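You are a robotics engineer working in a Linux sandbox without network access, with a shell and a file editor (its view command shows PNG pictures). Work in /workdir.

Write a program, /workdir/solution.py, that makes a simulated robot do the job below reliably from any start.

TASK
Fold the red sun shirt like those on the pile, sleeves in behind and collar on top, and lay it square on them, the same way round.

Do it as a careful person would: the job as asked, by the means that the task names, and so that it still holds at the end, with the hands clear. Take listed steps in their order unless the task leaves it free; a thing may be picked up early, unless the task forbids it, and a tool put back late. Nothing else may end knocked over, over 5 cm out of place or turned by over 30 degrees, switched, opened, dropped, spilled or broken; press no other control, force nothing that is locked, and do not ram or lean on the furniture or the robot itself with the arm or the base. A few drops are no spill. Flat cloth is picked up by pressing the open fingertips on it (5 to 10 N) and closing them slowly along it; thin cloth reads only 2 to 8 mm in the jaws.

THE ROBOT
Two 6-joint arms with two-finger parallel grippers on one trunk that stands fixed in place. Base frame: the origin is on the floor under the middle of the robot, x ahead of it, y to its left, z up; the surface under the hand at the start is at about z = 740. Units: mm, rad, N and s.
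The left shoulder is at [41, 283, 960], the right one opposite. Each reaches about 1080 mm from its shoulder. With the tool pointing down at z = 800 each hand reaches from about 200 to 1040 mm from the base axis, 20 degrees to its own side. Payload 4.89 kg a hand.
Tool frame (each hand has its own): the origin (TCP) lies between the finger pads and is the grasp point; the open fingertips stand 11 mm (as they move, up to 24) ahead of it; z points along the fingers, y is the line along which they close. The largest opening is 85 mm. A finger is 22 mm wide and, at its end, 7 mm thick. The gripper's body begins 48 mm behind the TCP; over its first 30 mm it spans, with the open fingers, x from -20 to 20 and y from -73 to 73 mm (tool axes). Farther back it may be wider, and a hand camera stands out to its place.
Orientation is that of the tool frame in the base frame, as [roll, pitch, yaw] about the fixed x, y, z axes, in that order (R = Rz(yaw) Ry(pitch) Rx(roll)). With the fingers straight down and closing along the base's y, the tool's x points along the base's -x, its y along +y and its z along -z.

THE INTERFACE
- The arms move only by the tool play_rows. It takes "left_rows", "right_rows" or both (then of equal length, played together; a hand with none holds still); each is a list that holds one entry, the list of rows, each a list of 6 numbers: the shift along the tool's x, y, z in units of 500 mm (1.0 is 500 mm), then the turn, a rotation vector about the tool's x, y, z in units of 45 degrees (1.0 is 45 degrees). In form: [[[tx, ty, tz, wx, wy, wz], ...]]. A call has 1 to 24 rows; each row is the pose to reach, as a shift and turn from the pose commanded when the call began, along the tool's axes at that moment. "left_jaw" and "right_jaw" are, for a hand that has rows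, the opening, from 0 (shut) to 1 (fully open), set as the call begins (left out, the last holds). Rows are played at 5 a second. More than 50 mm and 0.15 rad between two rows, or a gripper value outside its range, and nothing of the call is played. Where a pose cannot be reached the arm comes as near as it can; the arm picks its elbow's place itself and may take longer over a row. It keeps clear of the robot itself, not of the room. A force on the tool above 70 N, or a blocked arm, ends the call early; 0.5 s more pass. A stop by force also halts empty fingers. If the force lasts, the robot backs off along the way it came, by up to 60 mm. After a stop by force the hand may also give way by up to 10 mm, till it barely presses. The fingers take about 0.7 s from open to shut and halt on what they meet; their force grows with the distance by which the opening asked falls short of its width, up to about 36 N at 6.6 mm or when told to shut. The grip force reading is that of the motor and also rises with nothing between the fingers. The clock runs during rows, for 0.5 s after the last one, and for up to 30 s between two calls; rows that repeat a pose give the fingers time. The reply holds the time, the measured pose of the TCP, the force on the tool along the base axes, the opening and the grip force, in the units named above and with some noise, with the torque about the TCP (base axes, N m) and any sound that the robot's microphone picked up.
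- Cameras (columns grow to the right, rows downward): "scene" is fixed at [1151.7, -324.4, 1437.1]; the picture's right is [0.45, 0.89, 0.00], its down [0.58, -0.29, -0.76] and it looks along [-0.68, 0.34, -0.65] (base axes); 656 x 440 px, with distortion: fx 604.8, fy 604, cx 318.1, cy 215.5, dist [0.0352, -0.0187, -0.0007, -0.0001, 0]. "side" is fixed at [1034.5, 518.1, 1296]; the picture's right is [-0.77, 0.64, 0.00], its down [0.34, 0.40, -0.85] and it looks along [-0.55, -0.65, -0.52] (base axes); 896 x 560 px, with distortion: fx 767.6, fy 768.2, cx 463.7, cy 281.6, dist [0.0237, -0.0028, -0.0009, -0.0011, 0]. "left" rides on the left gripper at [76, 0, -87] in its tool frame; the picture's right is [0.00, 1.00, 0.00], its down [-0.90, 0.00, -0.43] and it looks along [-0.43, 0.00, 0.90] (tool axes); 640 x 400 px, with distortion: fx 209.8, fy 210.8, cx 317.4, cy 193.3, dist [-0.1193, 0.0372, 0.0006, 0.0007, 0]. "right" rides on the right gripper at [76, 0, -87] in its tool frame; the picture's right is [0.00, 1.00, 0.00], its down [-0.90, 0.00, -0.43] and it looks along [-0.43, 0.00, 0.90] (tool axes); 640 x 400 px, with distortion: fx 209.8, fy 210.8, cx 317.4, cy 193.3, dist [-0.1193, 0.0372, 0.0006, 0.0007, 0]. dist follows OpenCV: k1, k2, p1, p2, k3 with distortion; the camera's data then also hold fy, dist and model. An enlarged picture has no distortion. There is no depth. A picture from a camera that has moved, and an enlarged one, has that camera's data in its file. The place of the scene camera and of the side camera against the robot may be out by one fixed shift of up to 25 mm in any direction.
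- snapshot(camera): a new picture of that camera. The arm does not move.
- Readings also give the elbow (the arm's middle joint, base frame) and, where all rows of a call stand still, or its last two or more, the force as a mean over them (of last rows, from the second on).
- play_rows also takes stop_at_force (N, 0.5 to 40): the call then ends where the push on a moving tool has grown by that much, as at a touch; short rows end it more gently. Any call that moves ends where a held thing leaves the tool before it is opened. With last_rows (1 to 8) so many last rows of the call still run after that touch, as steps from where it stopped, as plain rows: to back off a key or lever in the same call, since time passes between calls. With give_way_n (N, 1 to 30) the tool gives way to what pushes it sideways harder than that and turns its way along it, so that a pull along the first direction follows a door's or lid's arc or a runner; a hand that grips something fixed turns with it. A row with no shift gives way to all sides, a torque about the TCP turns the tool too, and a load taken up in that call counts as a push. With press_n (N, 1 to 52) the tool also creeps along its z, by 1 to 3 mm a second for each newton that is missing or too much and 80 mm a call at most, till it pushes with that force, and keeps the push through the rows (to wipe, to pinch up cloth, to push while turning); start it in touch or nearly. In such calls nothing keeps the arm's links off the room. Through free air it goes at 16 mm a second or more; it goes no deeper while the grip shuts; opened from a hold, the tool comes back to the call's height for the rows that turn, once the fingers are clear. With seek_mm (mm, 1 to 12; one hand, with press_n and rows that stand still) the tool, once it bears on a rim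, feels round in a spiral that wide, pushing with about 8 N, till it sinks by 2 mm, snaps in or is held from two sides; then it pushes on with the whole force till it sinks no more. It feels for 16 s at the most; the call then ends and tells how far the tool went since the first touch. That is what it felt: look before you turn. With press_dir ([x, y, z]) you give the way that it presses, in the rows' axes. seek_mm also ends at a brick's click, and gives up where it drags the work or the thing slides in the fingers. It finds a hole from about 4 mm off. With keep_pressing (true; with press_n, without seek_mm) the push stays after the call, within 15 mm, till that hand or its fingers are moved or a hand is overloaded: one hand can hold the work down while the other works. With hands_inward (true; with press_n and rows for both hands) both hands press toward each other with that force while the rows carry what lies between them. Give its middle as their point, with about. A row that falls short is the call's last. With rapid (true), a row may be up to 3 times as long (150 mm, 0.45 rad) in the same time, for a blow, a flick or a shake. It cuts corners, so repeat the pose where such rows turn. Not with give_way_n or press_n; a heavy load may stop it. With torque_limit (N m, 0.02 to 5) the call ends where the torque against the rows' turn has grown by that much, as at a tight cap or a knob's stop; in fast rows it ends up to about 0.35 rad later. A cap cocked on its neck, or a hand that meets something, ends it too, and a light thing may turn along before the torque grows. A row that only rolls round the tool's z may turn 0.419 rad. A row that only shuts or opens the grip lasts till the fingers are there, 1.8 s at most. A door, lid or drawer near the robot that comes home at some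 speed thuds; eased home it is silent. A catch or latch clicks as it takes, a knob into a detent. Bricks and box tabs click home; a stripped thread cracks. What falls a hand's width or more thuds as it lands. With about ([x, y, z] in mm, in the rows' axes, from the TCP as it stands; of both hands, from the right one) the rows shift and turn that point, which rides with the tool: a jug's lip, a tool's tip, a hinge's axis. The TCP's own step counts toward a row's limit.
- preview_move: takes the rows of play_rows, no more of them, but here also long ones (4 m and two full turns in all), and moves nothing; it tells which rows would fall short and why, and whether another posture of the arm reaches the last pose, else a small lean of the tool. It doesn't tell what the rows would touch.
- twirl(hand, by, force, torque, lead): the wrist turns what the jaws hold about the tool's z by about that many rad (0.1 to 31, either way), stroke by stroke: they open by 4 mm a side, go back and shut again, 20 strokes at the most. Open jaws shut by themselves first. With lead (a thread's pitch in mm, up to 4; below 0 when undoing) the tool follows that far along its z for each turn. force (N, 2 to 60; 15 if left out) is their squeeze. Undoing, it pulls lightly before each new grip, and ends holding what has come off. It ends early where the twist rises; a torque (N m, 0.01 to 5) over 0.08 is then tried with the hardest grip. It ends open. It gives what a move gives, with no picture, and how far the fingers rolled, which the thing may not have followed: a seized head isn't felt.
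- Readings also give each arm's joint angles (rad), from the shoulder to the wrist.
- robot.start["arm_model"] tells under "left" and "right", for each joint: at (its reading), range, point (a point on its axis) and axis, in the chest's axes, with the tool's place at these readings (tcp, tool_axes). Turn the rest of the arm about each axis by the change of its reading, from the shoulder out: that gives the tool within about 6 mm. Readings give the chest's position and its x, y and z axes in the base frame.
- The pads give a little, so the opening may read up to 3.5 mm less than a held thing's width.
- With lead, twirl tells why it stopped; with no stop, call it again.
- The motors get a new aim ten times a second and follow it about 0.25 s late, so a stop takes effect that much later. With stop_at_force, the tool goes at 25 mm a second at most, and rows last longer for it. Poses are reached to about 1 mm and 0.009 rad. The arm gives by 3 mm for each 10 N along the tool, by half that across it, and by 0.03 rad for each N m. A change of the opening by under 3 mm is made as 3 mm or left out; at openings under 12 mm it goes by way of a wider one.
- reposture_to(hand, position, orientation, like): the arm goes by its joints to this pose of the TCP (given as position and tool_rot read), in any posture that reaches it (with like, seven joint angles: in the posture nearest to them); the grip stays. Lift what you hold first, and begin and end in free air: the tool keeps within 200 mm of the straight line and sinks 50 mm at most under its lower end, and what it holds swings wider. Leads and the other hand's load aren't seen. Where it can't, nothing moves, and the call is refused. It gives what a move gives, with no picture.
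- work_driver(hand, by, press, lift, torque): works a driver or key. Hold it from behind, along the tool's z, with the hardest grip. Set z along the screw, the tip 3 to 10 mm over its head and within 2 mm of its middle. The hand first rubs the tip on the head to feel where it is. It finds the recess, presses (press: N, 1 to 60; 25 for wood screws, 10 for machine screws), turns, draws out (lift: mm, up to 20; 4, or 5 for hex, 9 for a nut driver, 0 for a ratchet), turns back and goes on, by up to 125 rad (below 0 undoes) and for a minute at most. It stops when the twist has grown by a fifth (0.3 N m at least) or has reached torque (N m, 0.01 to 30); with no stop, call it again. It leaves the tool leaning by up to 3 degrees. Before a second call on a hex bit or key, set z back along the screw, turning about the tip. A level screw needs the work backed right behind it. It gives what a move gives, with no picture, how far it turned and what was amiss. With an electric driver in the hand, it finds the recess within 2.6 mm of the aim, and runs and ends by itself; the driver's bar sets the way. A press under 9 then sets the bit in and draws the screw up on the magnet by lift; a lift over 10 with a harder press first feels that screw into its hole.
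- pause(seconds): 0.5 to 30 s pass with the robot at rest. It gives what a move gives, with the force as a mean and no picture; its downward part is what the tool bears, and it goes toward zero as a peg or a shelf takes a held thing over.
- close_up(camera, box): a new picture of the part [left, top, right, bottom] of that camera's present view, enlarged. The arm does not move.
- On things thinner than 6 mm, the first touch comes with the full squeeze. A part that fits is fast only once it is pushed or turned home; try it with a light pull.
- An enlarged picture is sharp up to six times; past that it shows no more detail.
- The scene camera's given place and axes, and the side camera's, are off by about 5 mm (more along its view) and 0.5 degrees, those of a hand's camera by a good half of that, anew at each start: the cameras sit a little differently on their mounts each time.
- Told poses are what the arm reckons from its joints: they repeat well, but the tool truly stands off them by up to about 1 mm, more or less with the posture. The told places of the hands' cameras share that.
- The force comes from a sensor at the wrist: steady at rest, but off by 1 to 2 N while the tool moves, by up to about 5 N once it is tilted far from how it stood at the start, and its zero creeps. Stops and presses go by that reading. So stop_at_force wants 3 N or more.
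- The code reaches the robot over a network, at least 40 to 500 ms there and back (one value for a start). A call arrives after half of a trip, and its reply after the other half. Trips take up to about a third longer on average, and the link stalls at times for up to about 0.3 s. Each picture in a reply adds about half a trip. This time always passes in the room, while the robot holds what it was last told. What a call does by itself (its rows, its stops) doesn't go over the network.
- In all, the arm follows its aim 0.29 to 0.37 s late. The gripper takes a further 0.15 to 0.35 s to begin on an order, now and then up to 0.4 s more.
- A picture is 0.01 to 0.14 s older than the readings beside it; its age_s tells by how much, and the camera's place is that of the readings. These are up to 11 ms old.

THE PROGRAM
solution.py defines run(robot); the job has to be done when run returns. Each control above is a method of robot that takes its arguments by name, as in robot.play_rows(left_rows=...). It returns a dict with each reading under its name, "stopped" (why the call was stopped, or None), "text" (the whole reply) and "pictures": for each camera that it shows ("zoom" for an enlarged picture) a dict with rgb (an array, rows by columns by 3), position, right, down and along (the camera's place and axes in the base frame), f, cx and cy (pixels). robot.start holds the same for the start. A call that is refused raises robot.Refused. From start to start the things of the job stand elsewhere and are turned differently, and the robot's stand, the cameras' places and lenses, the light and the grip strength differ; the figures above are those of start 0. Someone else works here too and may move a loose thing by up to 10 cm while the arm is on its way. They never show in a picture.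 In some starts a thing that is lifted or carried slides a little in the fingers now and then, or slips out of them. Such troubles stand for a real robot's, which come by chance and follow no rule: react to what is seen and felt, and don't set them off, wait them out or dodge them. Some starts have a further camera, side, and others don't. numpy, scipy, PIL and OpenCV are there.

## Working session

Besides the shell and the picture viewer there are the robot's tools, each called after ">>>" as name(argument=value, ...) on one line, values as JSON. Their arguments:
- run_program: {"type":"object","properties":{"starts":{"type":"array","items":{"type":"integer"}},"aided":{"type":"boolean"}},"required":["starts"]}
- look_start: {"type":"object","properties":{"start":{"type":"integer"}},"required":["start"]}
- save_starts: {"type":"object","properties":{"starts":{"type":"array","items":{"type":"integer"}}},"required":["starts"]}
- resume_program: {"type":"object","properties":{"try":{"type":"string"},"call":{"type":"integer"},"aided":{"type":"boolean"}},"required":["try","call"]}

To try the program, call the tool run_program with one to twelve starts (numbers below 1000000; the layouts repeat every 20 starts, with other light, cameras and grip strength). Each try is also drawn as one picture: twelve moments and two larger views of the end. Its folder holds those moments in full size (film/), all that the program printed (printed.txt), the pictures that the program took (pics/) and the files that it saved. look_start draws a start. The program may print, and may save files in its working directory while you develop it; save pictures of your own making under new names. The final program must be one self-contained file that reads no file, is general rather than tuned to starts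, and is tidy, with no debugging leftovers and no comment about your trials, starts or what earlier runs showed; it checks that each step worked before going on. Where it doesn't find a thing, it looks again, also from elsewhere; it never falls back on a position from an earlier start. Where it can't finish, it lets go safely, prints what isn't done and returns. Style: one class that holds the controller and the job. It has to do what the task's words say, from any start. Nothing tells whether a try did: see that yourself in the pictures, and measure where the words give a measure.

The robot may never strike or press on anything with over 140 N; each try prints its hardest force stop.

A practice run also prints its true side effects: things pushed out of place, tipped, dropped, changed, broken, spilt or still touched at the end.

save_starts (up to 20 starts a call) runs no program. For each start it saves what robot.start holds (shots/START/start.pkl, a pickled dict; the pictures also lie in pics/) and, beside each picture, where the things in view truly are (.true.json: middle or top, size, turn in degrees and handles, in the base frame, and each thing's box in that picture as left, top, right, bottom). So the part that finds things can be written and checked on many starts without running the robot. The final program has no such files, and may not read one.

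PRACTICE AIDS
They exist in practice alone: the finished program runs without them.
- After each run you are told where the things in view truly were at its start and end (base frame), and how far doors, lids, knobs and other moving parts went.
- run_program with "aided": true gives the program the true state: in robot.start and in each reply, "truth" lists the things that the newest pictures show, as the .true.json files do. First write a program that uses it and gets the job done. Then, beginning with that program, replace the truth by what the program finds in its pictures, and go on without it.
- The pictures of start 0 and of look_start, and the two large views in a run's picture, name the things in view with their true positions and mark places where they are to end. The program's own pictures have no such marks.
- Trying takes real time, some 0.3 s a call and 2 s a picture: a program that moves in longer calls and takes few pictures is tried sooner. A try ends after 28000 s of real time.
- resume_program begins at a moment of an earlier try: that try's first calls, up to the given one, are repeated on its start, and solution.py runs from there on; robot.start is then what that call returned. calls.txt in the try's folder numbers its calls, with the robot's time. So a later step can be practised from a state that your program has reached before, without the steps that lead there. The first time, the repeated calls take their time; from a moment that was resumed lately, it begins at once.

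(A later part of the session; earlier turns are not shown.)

```bash
cd /workdir; ls; wc -l dev/*.py
```

```text
dev
pics
runs
shots
solution.py
start0
   61 dev/blind.py
   18 dev/cal.py
  168 dev/control.py
   17 dev/data.py
   45 dev/devjob.py
   33 dev/exp2.py
   21 dev/exp_transfer.py
   16 dev/fake.py
   25 dev/geo.py
  141 dev/lib.py
   20 dev/mont.py
  106 dev/motion.py
   17 dev/reach.py
  152 dev/shape.py
   13 dev/sheet.py
   16 dev/t1.py
   14 dev/t2.py
   13 dev/t3.py
   11 dev/t3b.py
    9 dev/t4.py
   22 dev/t5.py
    5 dev/t6.py
   16 dev/t7.py
   61 dev/vision.py
 1020 total
```

```bash
cd /workdir/dev; cat motion.py control.py
```

```text
import numpy as np, cv2
from scipy.spatial.transform import Rotation as Rot

HANDS = ('left', 'right')
TABLE_Z = 740.0
TIP = 23.0
DOWN = np.diag([-1.0, 1.0, -1.0])


class Trouble(Exception):
    """A step did not go as planned."""


def unit(v):
    v = np.asarray(v, float)
    return v / np.maximum(np.linalg.norm(v, axis=-1, keepdims=True), 1e-9)


def towards(degrees):
    return np.array([np.cos(np.radians(degrees)), np.sin(np.radians(degrees))])


def bearing(v):
    return float(np.degrees(np.arctan2(v[1], v[0])))


def wrap(degrees, period=360.0):
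    return (degrees + period / 2) % period - period / 2


def at(xy, height):
    """The point that stands so high over the table."""
    return np.array([xy[0], xy[1], TABLE_Z + height])


def attitude(yaw, lean):
    """Tool axes: fingers down, turned by yaw, then leaning by the level vector(s) lean, in degrees."""
    lean = np.radians(np.asarray(lean, float))
    axis = np.stack([lean[..., 1], -lean[..., 0], np.zeros_like(lean[..., 0])], -1)
    return Rot.from_rotvec(axis).as_matrix() @ Rot.from_euler('z', yaw, degrees=True).as_matrix() @ DOWN


def yaw_and_lean(axes):
    """The inverse of attitude."""
    lean = unit(axes[:2, 2]) * np.degrees(np.arccos(np.clip(-axes[2, 2], -1, 1)))
    upright = attitude(0, lean) @ DOWN
    return bearing(-(upright.T @ axes)[:2, 0]), lean


def arm_geometry(model, chest):
    point, axis = np.array(model['point']) + chest, np.array(model['axis'])
    across = axis[1]
    in_plane = lambda v: np.linalg.norm(v - across * (v @ across))
    return dict(base=np.array([*point[0, :2], point[1, 2]]),
                shoulder=(point[1] - point[0]) @ across, offset=(point[5] - point[0]) @ across,
                upper=in_plane(point[3] - point[1]), fore=in_plane(point[4] - point[3]),
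                wrist=abs((point[6] - point[5]) @ axis[5]),
                hand=abs((model['tcp'] + chest - point[5]) @ axis[6]))


BALLS = np.array([58, 58, 58, 48, 48, 48, 52, 50, 50, 50, 50, 46, 46, 40, 30, 30, 18, 26], float)


def posture(arm, tip, axes):
    """For fingertips at tip with each of the tool axes given: a cost of strain, and the arm as a chain of balls."""
    x, y, z = axes[..., 0], axes[..., 1], axes[..., 2]
    tcp = tip - TIP * z
    centre = tcp - arm['hand'] * z
    out = centre - arm['base']
    pan = np.arctan2(out[:, 1], out[:, 0]) - np.arcsin(arm['offset'] / np.hypot(out[:, 0], out[:, 1]).clip(200))
    ahead = np.stack([np.cos(pan), np.sin(pan), 0 * pan], -1)
    across = np.stack([-np.sin(pan), np.cos(pan), 0 * pan], -1)
    link = unit(np.cross(z, across))
    knuckle = centre - arm['wrist'] * link
    wrist = knuckle - arm['offset'] * across
    far, high = ((wrist - arm['base']) * ahead).sum(-1), wrist[:, 2] - arm['base'][2]
    span = np.hypot(far, high)
    rise = np.arctan2(high, far) + np.arccos(
        np.clip((span ** 2 + arm['upper'] ** 2 - arm['fore'] ** 2) / (2 * span * arm['upper']), -1, 1))
    elbow = arm['base'] + arm['upper'] * (np.cos(rise)[:, None] * ahead + np.sin(rise)[:, None] * [0, 0, 1])
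    inner = elbow + arm['shoulder'] * across
    shoulder = arm['base'] + arm['shoulder'] * across
    mix = lambda a, b, t: a + (b - a) * t
    balls = np.stack([mix(shoulder, inner, 0.75), inner, elbow, mix(elbow, wrist, 0.25), mix(elbow, wrist, 0.5),
                      mix(elbow, wrist, 0.75), wrist, mix(wrist, knuckle, 0.5), knuckle, centre, centre - 25 * z,
                      centre + 60 * z, centre + 120 * z, tcp - 70 * z, tcp - 50 * z + 45 * y, tcp - 50 * z - 45 * y,
                      tcp, tcp + 76 * x - 87 * z], 1)
    slack = arm['upper'] + arm['fore'] - span
    roll = np.degrees(np.arccos(np.clip(-(x * link).sum(-1), -1, 1)))
    low = (balls[:, :, 2] - BALLS - TABLE_Z)
    excess = (np.maximum(0, 8 - slack) + np.maximum(0, roll - 165) + np.maximum(0, 55 - low[:, :11].min(1))
              + np.maximum(0, 4 - low[:, [11, 12, 13, 14, 15, 17]].min(1))
              + 100 * np.maximum(0, np.abs((z * across).sum(-1)) - 0.85))
    return np.maximum(0, 30 - slack) ** 2 + FORBIDDEN * np.minimum(excess, 1) + 500 * excess, balls


def crowding(balls, others):
    """A cost for how near each chain of balls comes to the other arm's."""
    gap = (np.linalg.norm(balls[:, :, None] - others[None, None], axis=-1) - BALLS[:, None] - BALLS).min((1, 2))
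    excess = np.maximum(0, 22 - gap)
    return np.maximum(0, 55 - gap) ** 2 + FORBIDDEN * np.minimum(excess, 1) + 500 * excess


FORBIDDEN = 20000.0
LEANS = np.array([(a, b) for a in range(-20, 91, 5) for b in range(-80, 81, 5) if np.hypot(a, b) <= 90], float)
LEANS = LEANS[(np.hypot(*LEANS.T) < 45) | (LEANS % 10 == 0).all(1)]
from vision import *


class Control:
    def __init__(self, robot):
        self.robot = robot
        self.reply = robot.start
        chest = np.array(robot.start['chest position'], float)
        self.arms = {hand: arm_geometry(self.arm_model()[hand], chest) for hand in HANDS}
        self.pose = {hand: self.measured(hand) for hand in HANDS}

    def arm_model(self):
        return self.robot.start['arm_model']

    # ----- moving the arms -----

    def measured(self, hand):
        axes = Rot.from_euler('xyz', self.reply[hand + '_tool_rot']).as_matrix()
        return np.array(self.reply[hand + '_position'], float) + TIP * axes[:, 2], axes

    def heading(self, hand, point):
        return bearing(point[:2] - self.arms[hand]['base'][:2])

    def settle(self, options):
        """Picks one of each hand's (tip, tool axes, costs) so that both arms reach and keep apart."""
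        strain, balls, pick = {}, {}, {}
        for hand, (tip, axes, cost) in options.items():
            strain[hand], balls[hand] = posture(self.arms[hand], tip, axes)
            pick[hand] = np.argmin(strain[hand] + cost)
        best = None
        for order in (HANDS, HANDS[::-1]):
            tried = dict(pick)
            for hand, other in (order, order[::-1]) * 2:
                crowd = crowding(balls[hand], balls[other][tried[other]])
                tried[hand] = np.argmin(strain[hand] + options[hand][2] + crowd)
                if crowd[tried[hand]] == 0 and tried == pick:
                    break
            hard = crowd[tried[hand]] + sum(strain[h][tried[h]] for h in HANDS)
            total = hard + sum(options[h][2][tried[h]] for h in HANDS)
            if best is None or total < best[0]:
                best = total, hard, tried
            if tried == pick:
                break
        return {h: (options[h][0], options[h][1][best[2][h]]) for h in HANDS}, best[1]

    def fixed(self, pose):
        return pose[0], pose[1][None], np.zeros(1)

    def leaning(self, hand, tip, yaw, before):
        """The ways a hand may lean at a point of a path; upright and little change are preferred."""
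        heading = self.heading(hand, tip)
        leans = LEANS @ np.array([towards(heading), towards(heading + 90)])
        cost = 0.15 * (leans ** 2).sum(1) + 0.15 * ((leans - yaw_and_lean(before)[1]) ** 2).sum(1)
        return tip, attitude(yaw, leans), cost

    def route(self, stops, start=None):
        """Poses along straight lines through the stops, and the worst strain on the way.

        A stop gives for a hand (tip, yaw), which leaves its lean free, or (tip, tool axes)."""
        poses, worst = [dict(start or self.pose)], 0.0
        for stop in stops:
            begin, ends = poses[-1], {}
            for hand, (tip, turn) in stop.items():
                yaw, lean = yaw_and_lean(begin[hand][1])
                goal, lean_goal = yaw_and_lean(turn) if np.ndim(turn) else (turn, None)
                ends[hand] = np.asarray(tip, float), yaw, wrap(goal - yaw), lean_goal
            pieces = max(max(np.linalg.norm(tip - begin[h][0]) / 90, abs(swing) / 30, 1)
                         for h, (tip, _, swing, _) in ends.items())
            pieces = int(np.ceil(pieces))
            for k in range(1, pieces + 1):
                options = {hand: self.fixed(poses[-1][hand]) for hand in HANDS}
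                for hand, (tip, yaw, swing, lean_goal) in ends.items():
                    here = begin[hand][0] + (tip - begin[hand][0]) * k / pieces
                    if lean_goal is not None and k == pieces:
                        options[hand] = self.fixed((tip, stop[hand][1]))
                        continue
                    before = poses[-1][hand][1]
                    if lean_goal is not None:
                        lean = yaw_and_lean(before)[1]
                        before = attitude(0, lean + (lean_goal - lean) * min(1, 2 / (pieces - k + 1)))
                    options[hand] = self.leaning(hand, here, yaw + swing * k / pieces, before)
                pose, strain = self.settle(options)
                poses.append(pose)
                worst = max(worst, strain)
        return poses, worst

    def play(self, rows, jaws=None, **how):
        """Plays rows of poses for the hands they name; tells whether the hands got there."""
        call = dict(how)
        for hand in rows[0]:
            tip, axes = self.pose[hand]
            tcp = tip - TIP * axes[:, 2]
            call[hand + '_rows'] = [[
                [*(axes.T @ (t - TIP * a[:, 2] - tcp) / 500).tolist(),
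                 *(Rot.from_matrix(axes.T @ a).as_rotvec() / (np.pi / 4)).tolist()]
                for t, a in (row[hand] for row in rows)]]
            if jaws and hand in jaws:
                call[hand + '_jaw'] = float(np.clip(jaws[hand] / 85, 0, 1))
        self.reply = self.robot.play_rows(**call)
        arrived = not self.reply['stopped']
        for hand, (tip, axes) in rows[-1].items():
            real_tip, real_axes = self.measured(hand)
            miss = np.linalg.norm(real_tip - tip)
            turned = Rot.from_matrix(axes.T @ real_axes).magnitude() > 0.02
            self.pose[hand] = (real_tip if miss > 1.5 else tip, real_axes if turned else axes)
            arrived = arrived and miss < 15
        return arrived

    def follow(self, poses, hands, step=45.0, jaws=None, **how):
        """Moves the hands from where they are through the poses after the first."""
        rows, last = [], self.pose
        for pose in poses[1:]:
            turns = {h: Rot.from_matrix(last[h][1].T @ pose[h][1]).as_rotvec() for h in hands}
            count = int(np.ceil(max(max(np.linalg.norm(pose[h][0] - last[h][0]) / step,
                                        np.linalg.norm(turns[h]) / 0.14, 0.01) for h in hands)))
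            rows += [{h: (last[h][0] + (pose[h][0] - last[h][0]) * k / count,
                          last[h][1] @ Rot.from_rotvec(turns[h] * k / count).as_matrix()) for h in hands}
                     for k in range(1, count + 1)]
            last = pose
        for first in range(0, len(rows), 24):
            if not self.play(rows[first:first + 24], jaws if first == 0 else None, **how):
                raise Trouble('a move ended early: %s' % (self.reply['stopped'] or 'it fell short'))

    def travel(self, *stops, step=45.0, jaws=None):
        poses, strain = self.route(stops)
        if strain >= FORBIDDEN:
            raise Trouble('a path is out of reach')
        self.follow(poses, [h for h in HANDS if any(h in stop for stop in stops)], step, jaws)

    def wait(self, hands, rows=2, jaws=None, **how):
        return self.play([{hand: self.pose[hand] for hand in hands}] * rows, jaws, **how)

    def yaw(self, hand):
        return yaw_and_lean(self.pose[hand][1])[0]

    def rise(self, hands, height, jaws=None):
        self.travel({h: (at(self.pose[h][0], max(height, self.pose[h][0][2] - TABLE_Z)), self.yaw(h)) for h in hands},
                    jaws=jaws)

    def grips(self, spots, turn=0.0):
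        """Poses for pinching at spots {hand: (xy, direction of closing, its leeway)}, and their strain."""
        options = {hand: self.fixed(self.pose[hand]) for hand in HANDS}
        for hand, (xy, closing, leeway) in spots.items():
            heading = self.heading(hand, xy)
            ways = [(heading + wrap(closing + 90 + off - heading, 180) + flip, off, tilt)
                    for off in np.linspace(-leeway, leeway, 2 * int(leeway // 10) + 1)
                    for flip in (0, 180) for tilt in range(-20, 50, 5)]
            axes = np.array([attitude(yaw, tilt * towards(yaw)) for yaw, _, tilt in ways])
            cost = np.array([0.5 * tilt ** 2 + 0.3 * off ** 2 + 0.1 * wrap(yaw + turn - heading) ** 2
                             for yaw, off, tilt in ways])
            options[hand] = at(xy, 4), axes, cost + posture(self.arms[hand], at(xy, 70), axes)[0]
        return self.settle(options)

    def pinch(self, grips, opening=26.0, top=10.0, force=6.0):
        """Pinches up the cloth at the poses given, where it lies no higher than top."""
        lifted = lambda height: {h: (at(tip, height), axes) for h, (tip, axes) in grips.items()}
        self.travel(lifted(top + 70), lifted(top + 14), jaws={hand: opening for hand in grips})
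        for hand, (tip, axes) in grips.items():
            self.play([{hand: (at(tip, height), axes)} for height in np.linspace(top + 14, -4, 4)[1:]],
                      stop_at_force=4)
            self.wait([hand], jaws={hand: 0}, press_n=force, press_dir=(-axes[2]).tolist())

    def holds(self, hand):
        return self.reply[hand + '_width'] > 0.7

    def release(self, hands, opening=36.0):
        self.wait(hands, jaws={hand: opening for hand in hands})
        self.rise(hands, max(self.pose[h][0][2] for h in hands) - TABLE_Z + 70)
```

```bash
cd /workdir/dev; cat vision.py shape.py
```

```text
from motion import *
from scipy import ndimage

PIXEL = 1.5
GRID = np.stack(np.meshgrid(np.arange(560, 1300, PIXEL), np.arange(-660, 660, PIXEL), indexing='ij'), -1)


def project(picture, points):
    """The pixels at which a picture shows points of the base frame."""
    offset = np.asarray(points, float) - picture['position']
    depth = np.maximum(offset @ picture['along'], 1e-3)
    x, y = offset @ picture['right'] / depth, offset @ picture['down'] / depth
    k1, k2, p1, p2, k3 = picture.get('dist', np.zeros(5))
    r2 = x * x + y * y
    gain = 1 + r2 * (k1 + r2 * (k2 + r2 * k3))
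    u = x * gain + 2 * p1 * x * y + p2 * (r2 + 2 * x * x)
    v = y * gain + 2 * p2 * x * y + p1 * (r2 + 2 * y * y)
    return np.stack([picture['f'] * u + picture['cx'], picture.get('fy', picture['f']) * v + picture['cy']], -1)


def plan_view(picture, height, grid=GRID):
    """The picture redrawn on a grid that lies so high over the table."""
    points = np.concatenate([grid, np.full(grid.shape[:2] + (1,), TABLE_Z + height)], -1)
    pixels = project(picture, points).astype(np.float32)
    return cv2.remap(picture['rgb'], pixels[..., 0], pixels[..., 1], cv2.INTER_LINEAR).astype(np.float32)


def disc(radius):
    return cv2.getStructuringElement(cv2.MORPH_ELLIPSE, (2 * int(radius / PIXEL) + 1,) * 2)


def morph(mask, how, radius):
    return cv2.morphologyEx(mask.astype(np.uint8), how, disc(radius)) > 0


def colours(view):
    """Masks of the red cloth, of its yellow sun and of the bare table."""
    r, g, b = view[..., 0], view[..., 1], view[..., 2]
    red = (r - g > 0.14 * r + 4) & (r - b > 0.16 * r + 4) & (g - b < 0.7 * (r - g))
    yellow = (g - b > 0.3 * g + 10) & (r > 0.9 * g)
    table = (b - r > 0.06 * b + 3) & (b > 45)
    return red, yellow, table


def blobs(mask, least):
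    """The parts of a mask that cover at least so many square mm, largest first."""
    labels, count = ndimage.label(mask)
    sizes = np.bincount(labels.ravel())[1:] * PIXEL ** 2
    return [labels == k + 1 for k in np.argsort(-sizes) if sizes[k] >= least]


def cloth_mask(view):
    red, yellow, table = colours(view)
    cloth = morph(red | yellow & morph(red, cv2.MORPH_DILATE, 30), cv2.MORPH_CLOSE, 4)
    return morph(ndimage.binary_fill_holes(cloth), cv2.MORPH_OPEN, 2)


def corner(points, direction, depth=30.0):
    """A spot just inside the cloth where it reaches farthest in a direction."""
    tip = points[np.argmax(points @ direction)]
    return points[np.linalg.norm(points - tip, axis=1) < depth].mean(0)
from vision import *

TURNS = 12


def lookup(image, points):
    """The image's values at points of the table."""
    cells = np.clip(np.rint((points - GRID[0, 0]) / PIXEL).astype(int), 0, np.array(GRID.shape[:2]) - 1)
    return image[..., cells[..., 0], cells[..., 1]]


def depth_map(mask):
    """How far each cell lies inside the mask's outline, in mm; below zero outside."""
    inside, outside = (cv2.distanceTransform(m.astype(np.uint8), cv2.DIST_L2, 5) for m in (mask, ~mask))
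    return PIXEL * np.where(mask, inside - 0.5, 0.5 - outside)


def seam_maps(view, depth):
    """For each of TURNS directions, how plainly (0 to 1) a thin dark line runs that way at each cell."""
    inner = (depth > 3).astype(np.float32)
    light = np.log(view[..., 0] + view[..., 1] + 10)
    filled = cv2.GaussianBlur(light * inner, (0, 0), 2) / (cv2.GaussianBlur(inner, (0, 0), 2) + 1e-4)
    light = np.where(inner > 0, light, filled)
    offsets = np.stack(np.mgrid[-10:11, -10:11], -1) * PIXEL
    maps = []
    for angle in np.arange(TURNS) * 180 / TURNS:
        along, across = offsets @ towards(angle) / 6.0, offsets @ towards(angle + 90) / 1.6
        bell = np.exp(-(along ** 2 + across ** 2) / 2)
        kernel = bell * (across ** 2 - (bell * across ** 2).sum() / bell.sum()) / bell.sum()
        maps.append(np.clip((cv2.filter2D(light, -1, kernel) - 0.012) / 0.012, 0, 1) * (depth > 6))
    return np.array(maps, np.float32)


def outline(mask):
    """The mask's outline as evenly spaced points, 3 mm apart."""
    contours = cv2.findContours(mask.astype(np.uint8), cv2.RETR_EXTERNAL, cv2.CHAIN_APPROX_NONE)[0]
    cells = max(contours, key=len)[:, 0]
    ring = ndimage.gaussian_filter1d(GRID[cells[:, 1], cells[:, 0]], 1.5, axis=0, mode='wrap')
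    run = np.cumsum(np.linalg.norm(ring - np.roll(ring, 1, 0), axis=1))
    return np.stack([np.interp(np.arange(run[0], run[-1], 3.0), run, ring[:, k]) for k in (0, 1)], -1)


def line(*corners):
    """Points about 8 mm apart along a chain of corners."""
    pieces = [np.linspace(a, b, max(2, int(np.hypot(*np.subtract(b, a)) / 8)), endpoint=False)
              for a, b in zip(corners, corners[1:])]
    return np.concatenate(pieces + [[corners[-1]]])


def placed(points, origins, firsts, seconds):
    """Pattern points set down in each of several frames."""
    return origins[:, None] + points[:, :1] * firsts[:, None] + points[:, 1:] * seconds[:, None]


def on_edge(depth, points, slack):
    """The share of each line of points that lies on the cloth's outline."""
    return np.exp(-(lookup(depth, points) / slack) ** 2).mean(-1)


def on_seam(seams, points, slack):
    """The share of each line of points that has a seam running along it."""
    ahead = unit(np.gradient(points, axis=-2))
    turn = np.rint(np.arctan2(ahead[..., 1], ahead[..., 0]) / np.pi * TURNS).astype(int) % TURNS
    near = points + np.arange(-slack, slack + 0.1, PIXEL)[:, None, None, None] * ahead[..., ::-1] * [-1, 1]
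    cells = np.clip(np.rint((near - GRID[0, 0]) / PIXEL).astype(int), 0, np.array(GRID.shape[:2]) - 1)
    return seams[turn, cells[..., 0], cells[..., 1]].max(0).mean(-1)


class Frame:
    """A place on the table with a direction: u runs along it, v to its left."""

    def __init__(self, origin, angle):
        self.origin, self.angle = np.asarray(origin, float), angle
        self.axes = np.array([towards(angle), towards(angle + 90)])

    def point(self, uv):
        return self.origin + np.asarray(uv, float) @ self.axes

    def local(self, xy):
        return (xy - self.origin) @ self.axes.T


def find_sleeves(sight):
    """The likeliest sleeves that lie out over the table, best first, as (score, spot near the cuff's upper end).

    A sleeve is a square corner of the outline with a stitched cuff on one side and the armhole behind it."""
    ring = outline(sight.mask)
    chord = lambda steps: np.concatenate([unit(np.roll(ring, way * steps, 0) - ring) for way in (1, -1)])
    tips, cuffs, tops = np.concatenate([ring, ring]), chord(22), chord(-38)
    put = lambda *corners: placed(line(*corners), tips, cuffs, tops)
    edge = lambda slack, *corners: on_edge(sight.depth, put(*corners), slack)
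    seam = lambda slack, *corners: on_seam(sight.seams, put(*corners), slack)
    opening = np.degrees(np.arccos(np.clip((cuffs * tops).sum(1), -1, 1)))
    armhole = np.maximum(seam(12, (8, 131), (43, 121), (70, 99), (88, 72)),
                         0.8 * seam(12, (6, 126), (40, 98), (68, 68), (84, 42)))
    score = (np.exp(-((opening - 86) / 28) ** 4) * (lookup(sight.depth, tips + 40 * (cuffs + tops)) > 0)
             * edge(6, (0, 0), (90, 0)) * edge(9, (0, 0), (0, 133)) * seam(4.5, (10, 12), (75, 12))
             * (0.4 + 0.6 * edge(14, (96, 8), (100, 36))) * (0.2 + 0.8 * armhole)
             * (1 - 0.7 * seam(15, (12, 45), (55, 38))) * (1 - 0.7 * seam(6, (115, 12), (150, 12))))
    found = []
    for _ in range(3):
        k = np.argmax(score)
        found.append((score[k], tips[k] + 15 * cuffs[k] + 14 * tops[k]))
        score = np.where(np.linalg.norm(tips - tips[k], axis=1) < 130, 0, score)
    return found


def find_hem(sight, angle):
    """A whole, straight hem that faces about that way: (score, its left and right corner seen from the shirt)."""
    best = 0.0, None
    for facing in angle + np.arange(-40, 41, 10):
        left, right = (sight.points[np.argmax(sight.points @ towards(facing + off))] for off in (45, -45))
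        width = np.linalg.norm(left - right)
        if not 255 < width < 345:
            continue
        frame = Frame(right, bearing(left - right))
        score = (on_edge(sight.depth, frame.point(line((0, 0), (width, 0))), 22)
                 * on_seam(sight.seams, frame.point(line((25, 10), (width - 25, 10)))[None], 15)[0]
                 * (lookup(sight.depth, frame.point(line((25, 30), (25, 130), (width - 25, 130), (width - 25, 30)))) > 0).mean() ** 3)
        if score > best[0]:
            best = score, [corner(sight.points, towards(frame.angle - 90 + off), 26) for off in (45, -45)]
    return best


COLLAR = line((8, -58), (11, -50), (2, -28), (0, 0), (2, 28), (11, 50), (8, 58))
SHOULDER = line((3, 64), (-26, 124))
SIDE = line((-195, 157), (-380, 157))
OUTLINES = ((COLLAR, 7), (SHOULDER, 8), (SHOULDER * [1, -1], 8), (SIDE, 14), (SIDE * [1, -1], 14))


def fit_outlines(depth, frame, outlines, reach, swing):
    """The frame nearby in which the outlines (points, slack) lie best on the cloth's, and how well each does."""
    for shrink in (1.0, 0.2):
        steps = np.linspace(-shrink, shrink, 15)
        shifts = np.stack(np.meshgrid(steps * reach, steps * reach, steps * swing), -1).reshape(-1, 3)
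        origins, angles = frame.origin + shifts[:, :2], frame.angle + shifts[:, 2]
        fits = np.array([on_edge(depth, placed(points, origins, towards(angles).T, towards(angles + 90).T), slack)
                         for points, slack in outlines])
        k = np.argmax(fits.sum(0))
        frame = Frame(origins[k], angles[k])
    return frame, fits[:, k]


def fit_shirt(sight):
    """The frame of a shirt that lies flat with its collar away from the robot, and how well it lies."""
    far = sight.points[sight.points[:, 0] > sight.points[:, 0].max() - 50]
    frame, fits = fit_outlines(sight.depth, Frame([far[:, 0].max() - 20, far[:, 1].mean()], 0), OUTLINES, 45, 21)
    local = frame.local(sight.points)
    hem = -np.percentile(local[np.abs(local[:, 1]) < 100, 0], 0.2)
    chest = frame.point(np.stack(np.mgrid[-220:-45:3, -95:96:3], -1))
    creases = lookup(sight.seams, chest).max(0).mean()
    return frame, fits, hem, creases
```

```bash
cd /workdir/dev; cat devjob.py blind.py exp2.py exp_transfer.py t3b.py fake.py data.py t7.py sheet.py show.sh mont.py; cat ../solution.py; ls ../runs | tail -30; ls ../shots
```

```text
import sys,time,pickle,os
from control import *
from geo import ortho,grid
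def startno(): return int(os.getcwd().split('start')[-1].split('_')[0])
class DevMixin:
    def __init__(s,robot,*a):
        sys.stdout=open('log.txt','w',buffering=1); s.n=0; super().__init__(robot,*a)
    def arm_model(s):
        return s.robot.start.get('arm_model') or pickle.load(open('/workdir/shots/0/start.pkl','rb'))['arm_model']
    def play(s,rows,jaws=None,**how):
        t=time.time(); ok=super().play(rows,jaws,**how); r=s.reply
        print('  play',len(rows),{k:v for k,v in how.items() if k!='press_dir'} or '','t',r['time'],*['%s %s lean%.0f e%.0f w%s'%(h[0].upper(),(s.measured(h)[0]-[0,0,740]).round().astype(int).tolist(),np.hypot(*yaw_and_lean(s.pose[h][1])[1]),np.linalg.norm(s.measured(h)[0]-rows[-1][h][0]),r[h+'_width']) for h in rows[0]],(r['stopped'] or '')[:60] if 'stop_at_force' not in how else '','real %.0f'%(time.time()-t))
        for l in r['text'].split('\n'):
            if 'reach' in l or 'sound' in l or 'heard' in l: print('   !',l)
        return ok
    def save(s,name,im):
        s.n+=1; cv2.imwrite('%02d_%s.png'%(s.n,name),im[...,::-1])
    def truth(s):
        for t in s.reply.get('truth') or []:
            if 'own_corners' in t: return np.array(t['own_corners']),np.array(t['neck'])
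class Dev(DevMixin,Control):
    def snap(s, cam):
        s.reply = s.robot.snapshot(camera=cam)
        for t in s.reply.get('truth') or []:
            if 'own_corners' in t: print('   truth',t['own_corners'],t['neck'],t['lies_open'])
        return s.reply['pictures'][cam]
    def zoom(s, cam, box):
        s.reply=s.robot.close_up(camera=cam,box=[int(b) for b in box]); return s.reply['pictures']['zoom']
    def zoom_on(s,cam,pic,x0,x1,y0,y1,z=740):
        uv=project(pic,[[x,y,z] for x in (x0,(x0+x1)/2,x1) for y in (y0,(y0+y1)/2,y1)])
        return s.zoom(cam,[max(0,uv[:,0].min()),max(0,uv[:,1].min()),min(640,uv[:,0].max()),min(400,uv[:,1].max())])
    def look(s,name='top'):
        s.travel({'left':(np.array([790,220,1167.]),attitude(0,[3,0])),'right':(np.array([700,-330,980.]),attitude(0,[0,0]))},jaws={'left':85,'right':85})
        p=s.snap('left'); z=s.zoom_on('left',p,600,1100,-100,560)
        o=ortho(z,x0=560,x1=1160,y0=-200,y1=620); o2=ortho(p,x0=560,x1=1160,y0=-200,y1=620)
        o[o.sum(2)==0]=o2[o.sum(2)==0]
        s.save(name,grid(o,1160,620))
    def grab(s,spots,**k):
        g,c=s.grips({h:(np.array(v[0],float),v[1],v[2]) for h,v in spots.items()}); print('grip strain',round(c),[(round(yaw_and_lean(g[h][1])[0]),yaw_and_lean(g[h][1])[1].round()) for h in spots])
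        s.pinch({h:g[h] for h in spots},**k)
    def pair(s,mid,h,ang,half=None,lean=None):
        d=s.pose['left'][0][:2]-s.pose['right'][0][:2]; half=half or np.linalg.norm(d)/2
        turn=wrap(ang+90-bearing(d)); u=towards(ang+90)*half; mid=np.array(mid,float)
        f=lambda k: s.yaw(k)+turn if lean is None else attitude(s.yaw(k)+turn,lean*towards(ang))
        return {'left':(at(mid+u,h),f('left')),'right':(at(mid-u,h),f('right'))}
from devjob import *
LOOK={'left':(np.array([800,200,1170.]),attitude(0,[8,0])),'right':(np.array([760,-330,990.]),attitude(0,[0,0]))}
class Blind(Dev):
    pile=None
    def survey(s,name):
        s.travel(LOOK,jaws={'left':85,'right':85})
        p=s.snap('left'); view=plan_view(p,6)
        parts=blobs(cloth_mask(view),6000)
        if s.pile is None:
            parts=sorted(parts[:2],key=lambda m:GRID[m][:,1].mean()); s.pile=parts[0]
            s.pile_y=GRID[s.pile][:,1].max()+20
        m=blobs(cloth_mask(view)&~morph(s.pile,cv2.MORPH_DILATE,10),6000)[0]
        pts=GRID[m]; lo,hi=pts.min(0)-25,pts.max(0)+25
        z=s.zoom_on('left',p,lo[0],hi[0],lo[1],hi[1])
        tr=s.truth()
        pickle.dump(dict(p=p,z=z,truth=tr,name=name,pile=s.pile,held=getattr(s,'held',None)),open('st%02d.pkl'%(s.n+1),'wb'))
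        o=ortho(z,745,560,1160,-240,620); o2=ortho(p,745,560,1160,-240,620); k=cv2.erode((o.sum(2)>0).astype('u1'),np.ones((3,3)))==0; o[k]=o2[k]
        if tr:
            for q,c in zip([*tr[0],tr[1]],[(0,255,0),(0,255,0),(0,0,255),(0,0,255),(255,255,255)]): cv2.circle(o,(int(620-q[1]),int(1160-q[0])),5,c,2)
        s.save(name,o)
        return pts
    def strip(s,spot):
        g,c=s.grips({'left':(spot,90,90)}); s.pinch({'left':g['left']},top=30)
        y=s.yaw('left')
        s.travel({'left':(at(spot,60),y)},{'left':(at([830,(spot[1]+100)/2],400),y)},{'left':(at([830,-30],560),y)})
        y0=max(-50,s.pile_y+70)
        s.travel({'left':(at([830,y0],520),y)},{'left':(at([830,y0+380],110),y)},{'left':(at([830,min(500,y0+520)],18),y)})
        s.release(['left']); s.held=None
    def spread(s,spots,mid_pts):
        g,c=s.grips({h:(spots[h],bearing(spots['left']-spots['right']),60) for h in HANDS})
        print('grip strain',c)
        s.pinch(g,top=15)
        mid=(spots['left']+spots['right'])/2; half=np.linalg.norm(spots['left']-spots['right'])/2
        ang0=bearing(spots['left']-spots['right'])-90
        ym=lambda half:max(90,s.pile_y+40+half)
        hang=np.array([800,ym(half)])
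        s.travel(s.pair(mid+unit(hang-mid)*30,80,ang0,half*0.97),s.pair(hang,330,-5,half*.95),s.pair(hang,455,-5,half*.95))
        s.play([s.pair(hang,455,-5,h,0) if 0 else {k:(at(hang+sg*towards(85)*h,455),s.pose[k][1]) for k,sg in (('left',1),('right',-1))} for h in np.linspace(half*.95,275,8)[1:]],stop_at_force=3)
        half=np.linalg.norm(s.pose['left'][0]-s.pose['right'][0])/2-6
        print('taut',2*half,[s.reply[h+'_width'] for h in HANDS],[s.reply[h+'_ft_force'] for h in HANDS])
        y=ym(half)
        for x in range(1060,900,-15):
            stops=[s.pair([850,y],455,-5,half),s.pair([x,y],445,-5,half),s.pair([x-10,y],395,-5,half),s.pair([725,y+25],70,-5,half),s.pair([668,y+30],18,-5,half,30)]
            if s.route(stops)[1]<FORBIDDEN: break
        print('touch down x',x,'y',y)
        s.travel(*stops,step=48)
        s.held=[s.pose[h][0][:2] for h in HANDS]
        s.release(HANDS)
    def go(s):
        pts=s.survey('heap')
        s.strip(corner(pts,towards(startno()*30%360*0.75-45)))
        pts=s.survey('strip')
        if startno()%3:
            s.strip(corner(pts,towards(-90)))
            pts=s.survey('strip')
        s.spread({'left':corner(pts,towards(90)),'right':corner(pts,towards(-90))},pts)
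        for k in range(4):
            pts=s.survey('pair')
            ok={h:pts[np.linalg.norm(pts-s.arms[h]['base'][:2],axis=1)<1050] for h in HANDS}
            s.spread({'left':corner(ok['left'],towards(45)),'right':corner(ok['right'],towards(-55))},pts)
        s.survey('pair')
from blind import *
def go(s,real=True):
    st=pickle.load(open('/workdir/runs/016_start0/st05.pkl','rb')); s.pile=st['pile']; s.pile_y=-200
    pts=GRID[blobs(cloth_mask(plan_view(st['p'],6))&~morph(s.pile,cv2.MORPH_DILATE,10),6000)[0]]
    spots={'left':corner(pts,towards(40),26),'right':corner(pts,towards(-50),26)}
    def take(spots):
        g,c=s.grips({h:(spots[h],bearing(spots['left']-spots['right']),90) for h in HANDS},-wrap(bearing(spots['left']-spots['right'])-90)); print('strain',c,spots)
        s.pinch(g,top=10)
        return (spots['left']+spots['right'])/2,np.linalg.norm(spots['left']-spots['right'])/2,bearing(spots['left']-spots['right'])-90
    mid,half,ang0=take(spots)
    hang=np.array([770,100])
    s.travel(s.pair(mid+unit(hang-mid)*30,80,ang0,half*0.97),s.pair(hang,330,-5,half*.95),s.pair(hang,455,-5,half*.95,15))
    s.play([{k:(at(hang+sg*towards(85)*h,455),s.pose[k][1]) for k,sg in (('left',1),('right',-1))} for h in np.linspace(half*.95,200,8)[1:]],stop_at_force=3)
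    half=np.linalg.norm(s.pose['left'][0]-s.pose['right'][0])/2-6; print('taut',2*half)
    if real: s.save('air',s.snap('left')['rgb']); s.save('air',s.snap('right')['rgb'])
    s.travel(s.pair([850,200],455,-90,half),s.pair([850,430],445,-90,half),s.pair([850,420],395,-90,half),s.pair([850,70],70,-90,half),s.pair([850,-30],15,-90,half),step=48)
    spots={'right':s.pose['left'][0][:2].copy(),'left':s.pose['right'][0][:2].copy()}
    s.release(HANDS)
    if real:
        pts=s.survey('swap'); spots={'right':corner(pts,towards(-45),26),'left':corner(pts,towards(-135),26)}
    else: s.travel(LOOK)
    mid,half2,ang0=take(spots)
    s.travel(s.pair(mid+[-10,15],80,ang0,half2*.97),s.pair([800,60],280,50,half2*.95),s.pair(hang,455,-5,half2*.95,15))
    s.play([{k:(at(hang+sg*towards(85)*h,455),s.pose[k][1]) for k,sg in (('left',1),('right',-1))} for h in np.linspace(half2*.95,200,8)[1:]],stop_at_force=3)
    half=np.linalg.norm(s.pose['left'][0]-s.pose['right'][0])/2-6; print('taut',2*half)
    if real: s.save('air',s.snap('left')['rgb']); s.save('air',s.snap('right')['rgb'])
    s.travel(s.pair([900,80],450,-5,half,70))
    s.travel(s.pair([1085,70],440,-5,half),s.pair([1085,70],395,-5,half),s.pair([745,90],70,-3,half,45),s.pair([680,95],25,-1,half,40),s.pair([638,95],14,0,half,40),step=48)
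    s.release(HANDS)
    if real: s.survey('final')
if __name__=='__main__':
    from t3b import F
    f=F(); f.travel(LOOK); f.quiet=False; go(f,False)
import sys; sys.path.insert(0,'/workdir/dev')
from devjob import *
def run(robot):
    j=Dev(robot)
    ang=-6; a=towards(ang); edge=np.array([820,122.])
    j.travel({'left':(np.array([700,420,1100.]),attitude(0,[0,0]))})
    R='right'
    g={R:(at(edge+a*14,4),attitude(ang+90,20*a))}
    j.pinch(g,opening=42,top=25)
    j.travel({R:(at(edge+a*40,90),attitude(ang+90,20*a))},{R:(at(edge+a*100,200),ang+90)},{R:(at(edge+a*80,300),ang+90)},step=30)
    j.save('hang',j.snap('left')['rgb'])
    phi=17; b=towards(phi); c=np.array([838,-353.]); near=c-114*b
    j.travel({R:(at([900,-100],300),0)},{R:(at(near+b*230,290),attitude(phi-90,30*b))},step=35)
    if robot: j.save('hang',j.snap('side')['rgb'])
    j.travel({R:(at(near+b*260,230),attitude(phi-90,35*b))},{R:(at(near+b*150,140),attitude(phi-90,45*b))},{R:(at(near+b*60,80),attitude(phi-90,55*b))},{R:(at(near+b*18,56),attitude(phi-90,60*b))},step=22)
    if robot: j.save('laid',j.snap('side')['rgb'])
    j.wait([R],jaws={R:36})
    j.travel({R:(at(near-b*50,80),attitude(phi-90,55*b))},{R:(at(near-b*50,160),phi-90)},step=22)
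    j.travel({R:(at([790,-353],260),attitude(0,[0,0]))},jaws={R:85})
    if robot:
        p=j.snap(R); j.save('pile',j.zoom_on(R,p,680,1000,-520,-190,782)['rgb']); j.save('side',j.snap('side')['rgb'])
from blind import *
class F(Blind):
    quiet=True
    def __init__(s):
        class R: start=pickle.load(open('/workdir/shots/0/start.pkl','rb'))
        s.n=0; Control.__init__(s,R); s.pile_y=-200
    def play(s,rows,jaws=None,**how):
        if how.get('stop_at_force')==3: rows=rows[:2]
        for h in rows[-1]: s.pose[h]=rows[-1][h]
        if not s.quiet: print(len(rows),[(h[0],(s.pose[h][0]-[0,0,740]).round().tolist(),round(s.yaw(h)),yaw_and_lean(s.pose[h][1])[1].round().tolist()) for h in rows[-1]])
        return True
import sys,pickle; sys.path.insert(0,'/workdir/dev')
from devjob import *
class Fake(Dev):
    def __init__(s):
        class R: start=pickle.load(open('/workdir/shots/0/start.pkl','rb'))
        s.n=0; Control.__init__(s,R)
    def play(s,rows,jaws=None,**how):
        for h in rows[-1]: s.pose[h]=rows[-1][h]
        print(len(rows),[(h[0],(s.pose[h][0]-[0,0,740]).round().tolist(),round(s.yaw(h)),yaw_and_lean(s.pose[h][1])[1].round().tolist()) for h in rows[-1]]); return True
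    def look(s,n=''):
        s.travel({'left':(np.array([790,220,1167.]),attitude(0,[3,0])),'right':(np.array([700,-330,980.]),attitude(0,[0,0]))})
    def snap(s,c): return {'rgb':None}
    def save(s,*a): pass
if __name__=='__main__':
    sys.path.insert(0,'/workdir'); import solution
    f=Fake(); f.look(); solution.Dev=lambda r:f; t=time.time(); solution.run(None); print(time.time()-t)
from shape import *
import pickle,glob,os
def load(f):
    s=pickle.load(open(f,'rb'))
    wide=plan_view(s['p'],6); view=plan_view(s['z'],6)
    valid=morph(view.sum(2)>0,cv2.MORPH_ERODE,3); view[~valid]=wide[~valid]
    parts=blobs(cloth_mask(view),6000)
    c=s['truth'][1][:2]*0.4+s['truth'][0][:,:2].mean(0)*0.6
    m=min(parts,key=lambda m:np.linalg.norm(GRID[m].mean(0)-c))
    d=depth_map(m)
    return dict(name=f.split('runs/')[1].replace('_start','s').replace('/st','-')[:-4],view=view,mask=m,depth=d,seams=seam_maps(view,d),truth=s['truth'],held=s.get('held'))
def px(p): return (int((600-p[1])/PIXEL),int((1160-p[0])/PIXEL))
def canvas(im):
    i0=int((1160-560)/PIXEL); j0=int((600+660)/PIXEL)
    im=im[:i0,:j0][::-1,::-1][:380,:520]
    return np.ascontiguousarray(im[...,::-1].astype('u1'))
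def files(pat='016'): return sorted(glob.glob('/workdir/runs/%s*/st*.pkl'%pat))
from data import *
from types import SimpleNamespace as NS
D=pickle.load(open('/tmp/D.pkl','rb'))+[load(f) for f in files('017')]
out=[];H=[];Fl=[]
for s in D:
    if s['name'].endswith('-01') and not s['name'].startswith('016s0'): continue
    g=NS(mask=s['mask'],depth=s['depth'],seams=s['seams']/np.float32(255) if s['seams'].dtype=='u1' else s['seams'],points=GRID[s['mask']])
    for sc,p in find_sleeves(g):
        e=np.linalg.norm(s['truth'][0][2:,:2]-p,axis=1).min()
        if sc>0.06: out.append((sc,s['name'][3:],e))
    sc,c=find_hem(g,0)
    if sc>0.1: H.append((sc,s['name'][3:],max(np.linalg.norm(s['truth'][0][:2,:2]-p,axis=1).min() for p in c)))
    fr,fits,hem,cr=fit_shirt(g)
    if fits.mean()>0.45: Fl.append('%s %s hem %.0f crease %.3f neck err %s ang %.1f'%(s['name'],fits.round(2),hem,cr,(fr.origin-s['truth'][1][:2]).round(),fr.angle))
for L in (out,H): print(*['%.2f %s%s;'%(o[0],o[1],'' if o[2]<40 else ' XX') for o in sorted(L,reverse=True)],'\n')
print(*Fl,sep='\n')
import sys,glob,cv2,numpy as np
run=sys.argv[1]; starts=sys.argv[2].split(','); w=int(sys.argv[3]) if len(sys.argv)>3 else 330; skip=int(sys.argv[4]) if len(sys.argv)>4 else 0; n=int(sys.argv[5]) if len(sys.argv)>5 else 99
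rows=[]
for k in starts:
    ims=[]
    for f in sorted(glob.glob('/workdir/runs/%s_start%s/[0-9]*.png'%(run,k)))[skip:skip+n]:
        im=cv2.imread(f)
        if im.shape[:2]==(600,860): im=im[40:570,100:820]
        im=cv2.resize(im,(w,int(w*530/720)),interpolation=cv2.INTER_AREA)
        cv2.putText(im,k+' '+f.split('/')[-1][:-4],(3,12),0,0.42,(0,255,255),1); ims.append(im)
    if ims: rows.append(np.hstack(ims))
W=max(r.shape[1] for r in rows)
cv2.imwrite('/workdir/dev/m.png',np.vstack([np.pad(r,((0,2),(0,W-r.shape[1]),(0,0))) for r in rows]))
cd /workdir; date; r=$(ls -d runs/* | tail -1); echo $r $(tail -1 $r/calls.txt); grep "${3:-truth\|!\|strain}" $r/log.txt | cut -c1-170; python3 dev/mont.py $1 $2 $r/[0-9]*.png
import sys,cv2,numpy as np,glob
def mont(files,out='/workdir/dev/m.png',cols=4,w=480,label=True,crop=None):
    ims=[]
    for f in files:
        im=cv2.imread(f) if isinstance(f,str) else f
        if im is None: continue
        if crop: im=im[crop[1]:crop[3],crop[0]:crop[2]]
        im=cv2.resize(im,(w,int(im.shape[0]*w/im.shape[1])),interpolation=cv2.INTER_AREA)
        if label and isinstance(f,str):
            t=f.split('runs/')[-1].replace('/pics','').replace('.png','').replace('start','s')
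            cv2.putText(im,t,(3,im.shape[0]-5),0,0.45,(0,0,0),3); cv2.putText(im,t,(3,im.shape[0]-5),0,0.45,(0,255,255),1)
        ims.append(im)
    rows=[]
    for i in range(0,len(ims),cols):
        r=ims[i:i+cols]; h=max(a.shape[0] for a in r)
        r=[np.pad(a,((0,h-a.shape[0]),(0,0),(0,0))) for a in r]; r=np.hstack(r)
        rows.append(np.pad(r,((0,0),(0,cols*w-r.shape[1]),(0,0))))
    cv2.imwrite(out,np.vstack(rows))
if __name__=='__main__':
    mont(sys.argv[3:],cols=int(sys.argv[1]),w=int(sys.argv[2]))
import sys; sys.path.insert(0,'/workdir/dev')
from exp2 import *
def run(robot):
    try: go(Blind(robot))
    except Exception:
        import traceback; print(traceback.format_exc())
002_start0
003_start0
003_start1
003_start2
003_start3
004_start0
005_start0
006_start0
007_start0
008_start0
009_start0
010_start0
011_start0
012_start0
013_start0
014_start0
015_start0
016_start0
016_start1
016_start10
016_start11
016_start2
016_start3
016_start4
016_start5
016_start6
016_start7
016_start8
016_start9
017_start0
0
1
10
11
12
13
14
15
16
17
18
19
2
3
4
5
6
7
8
9
```

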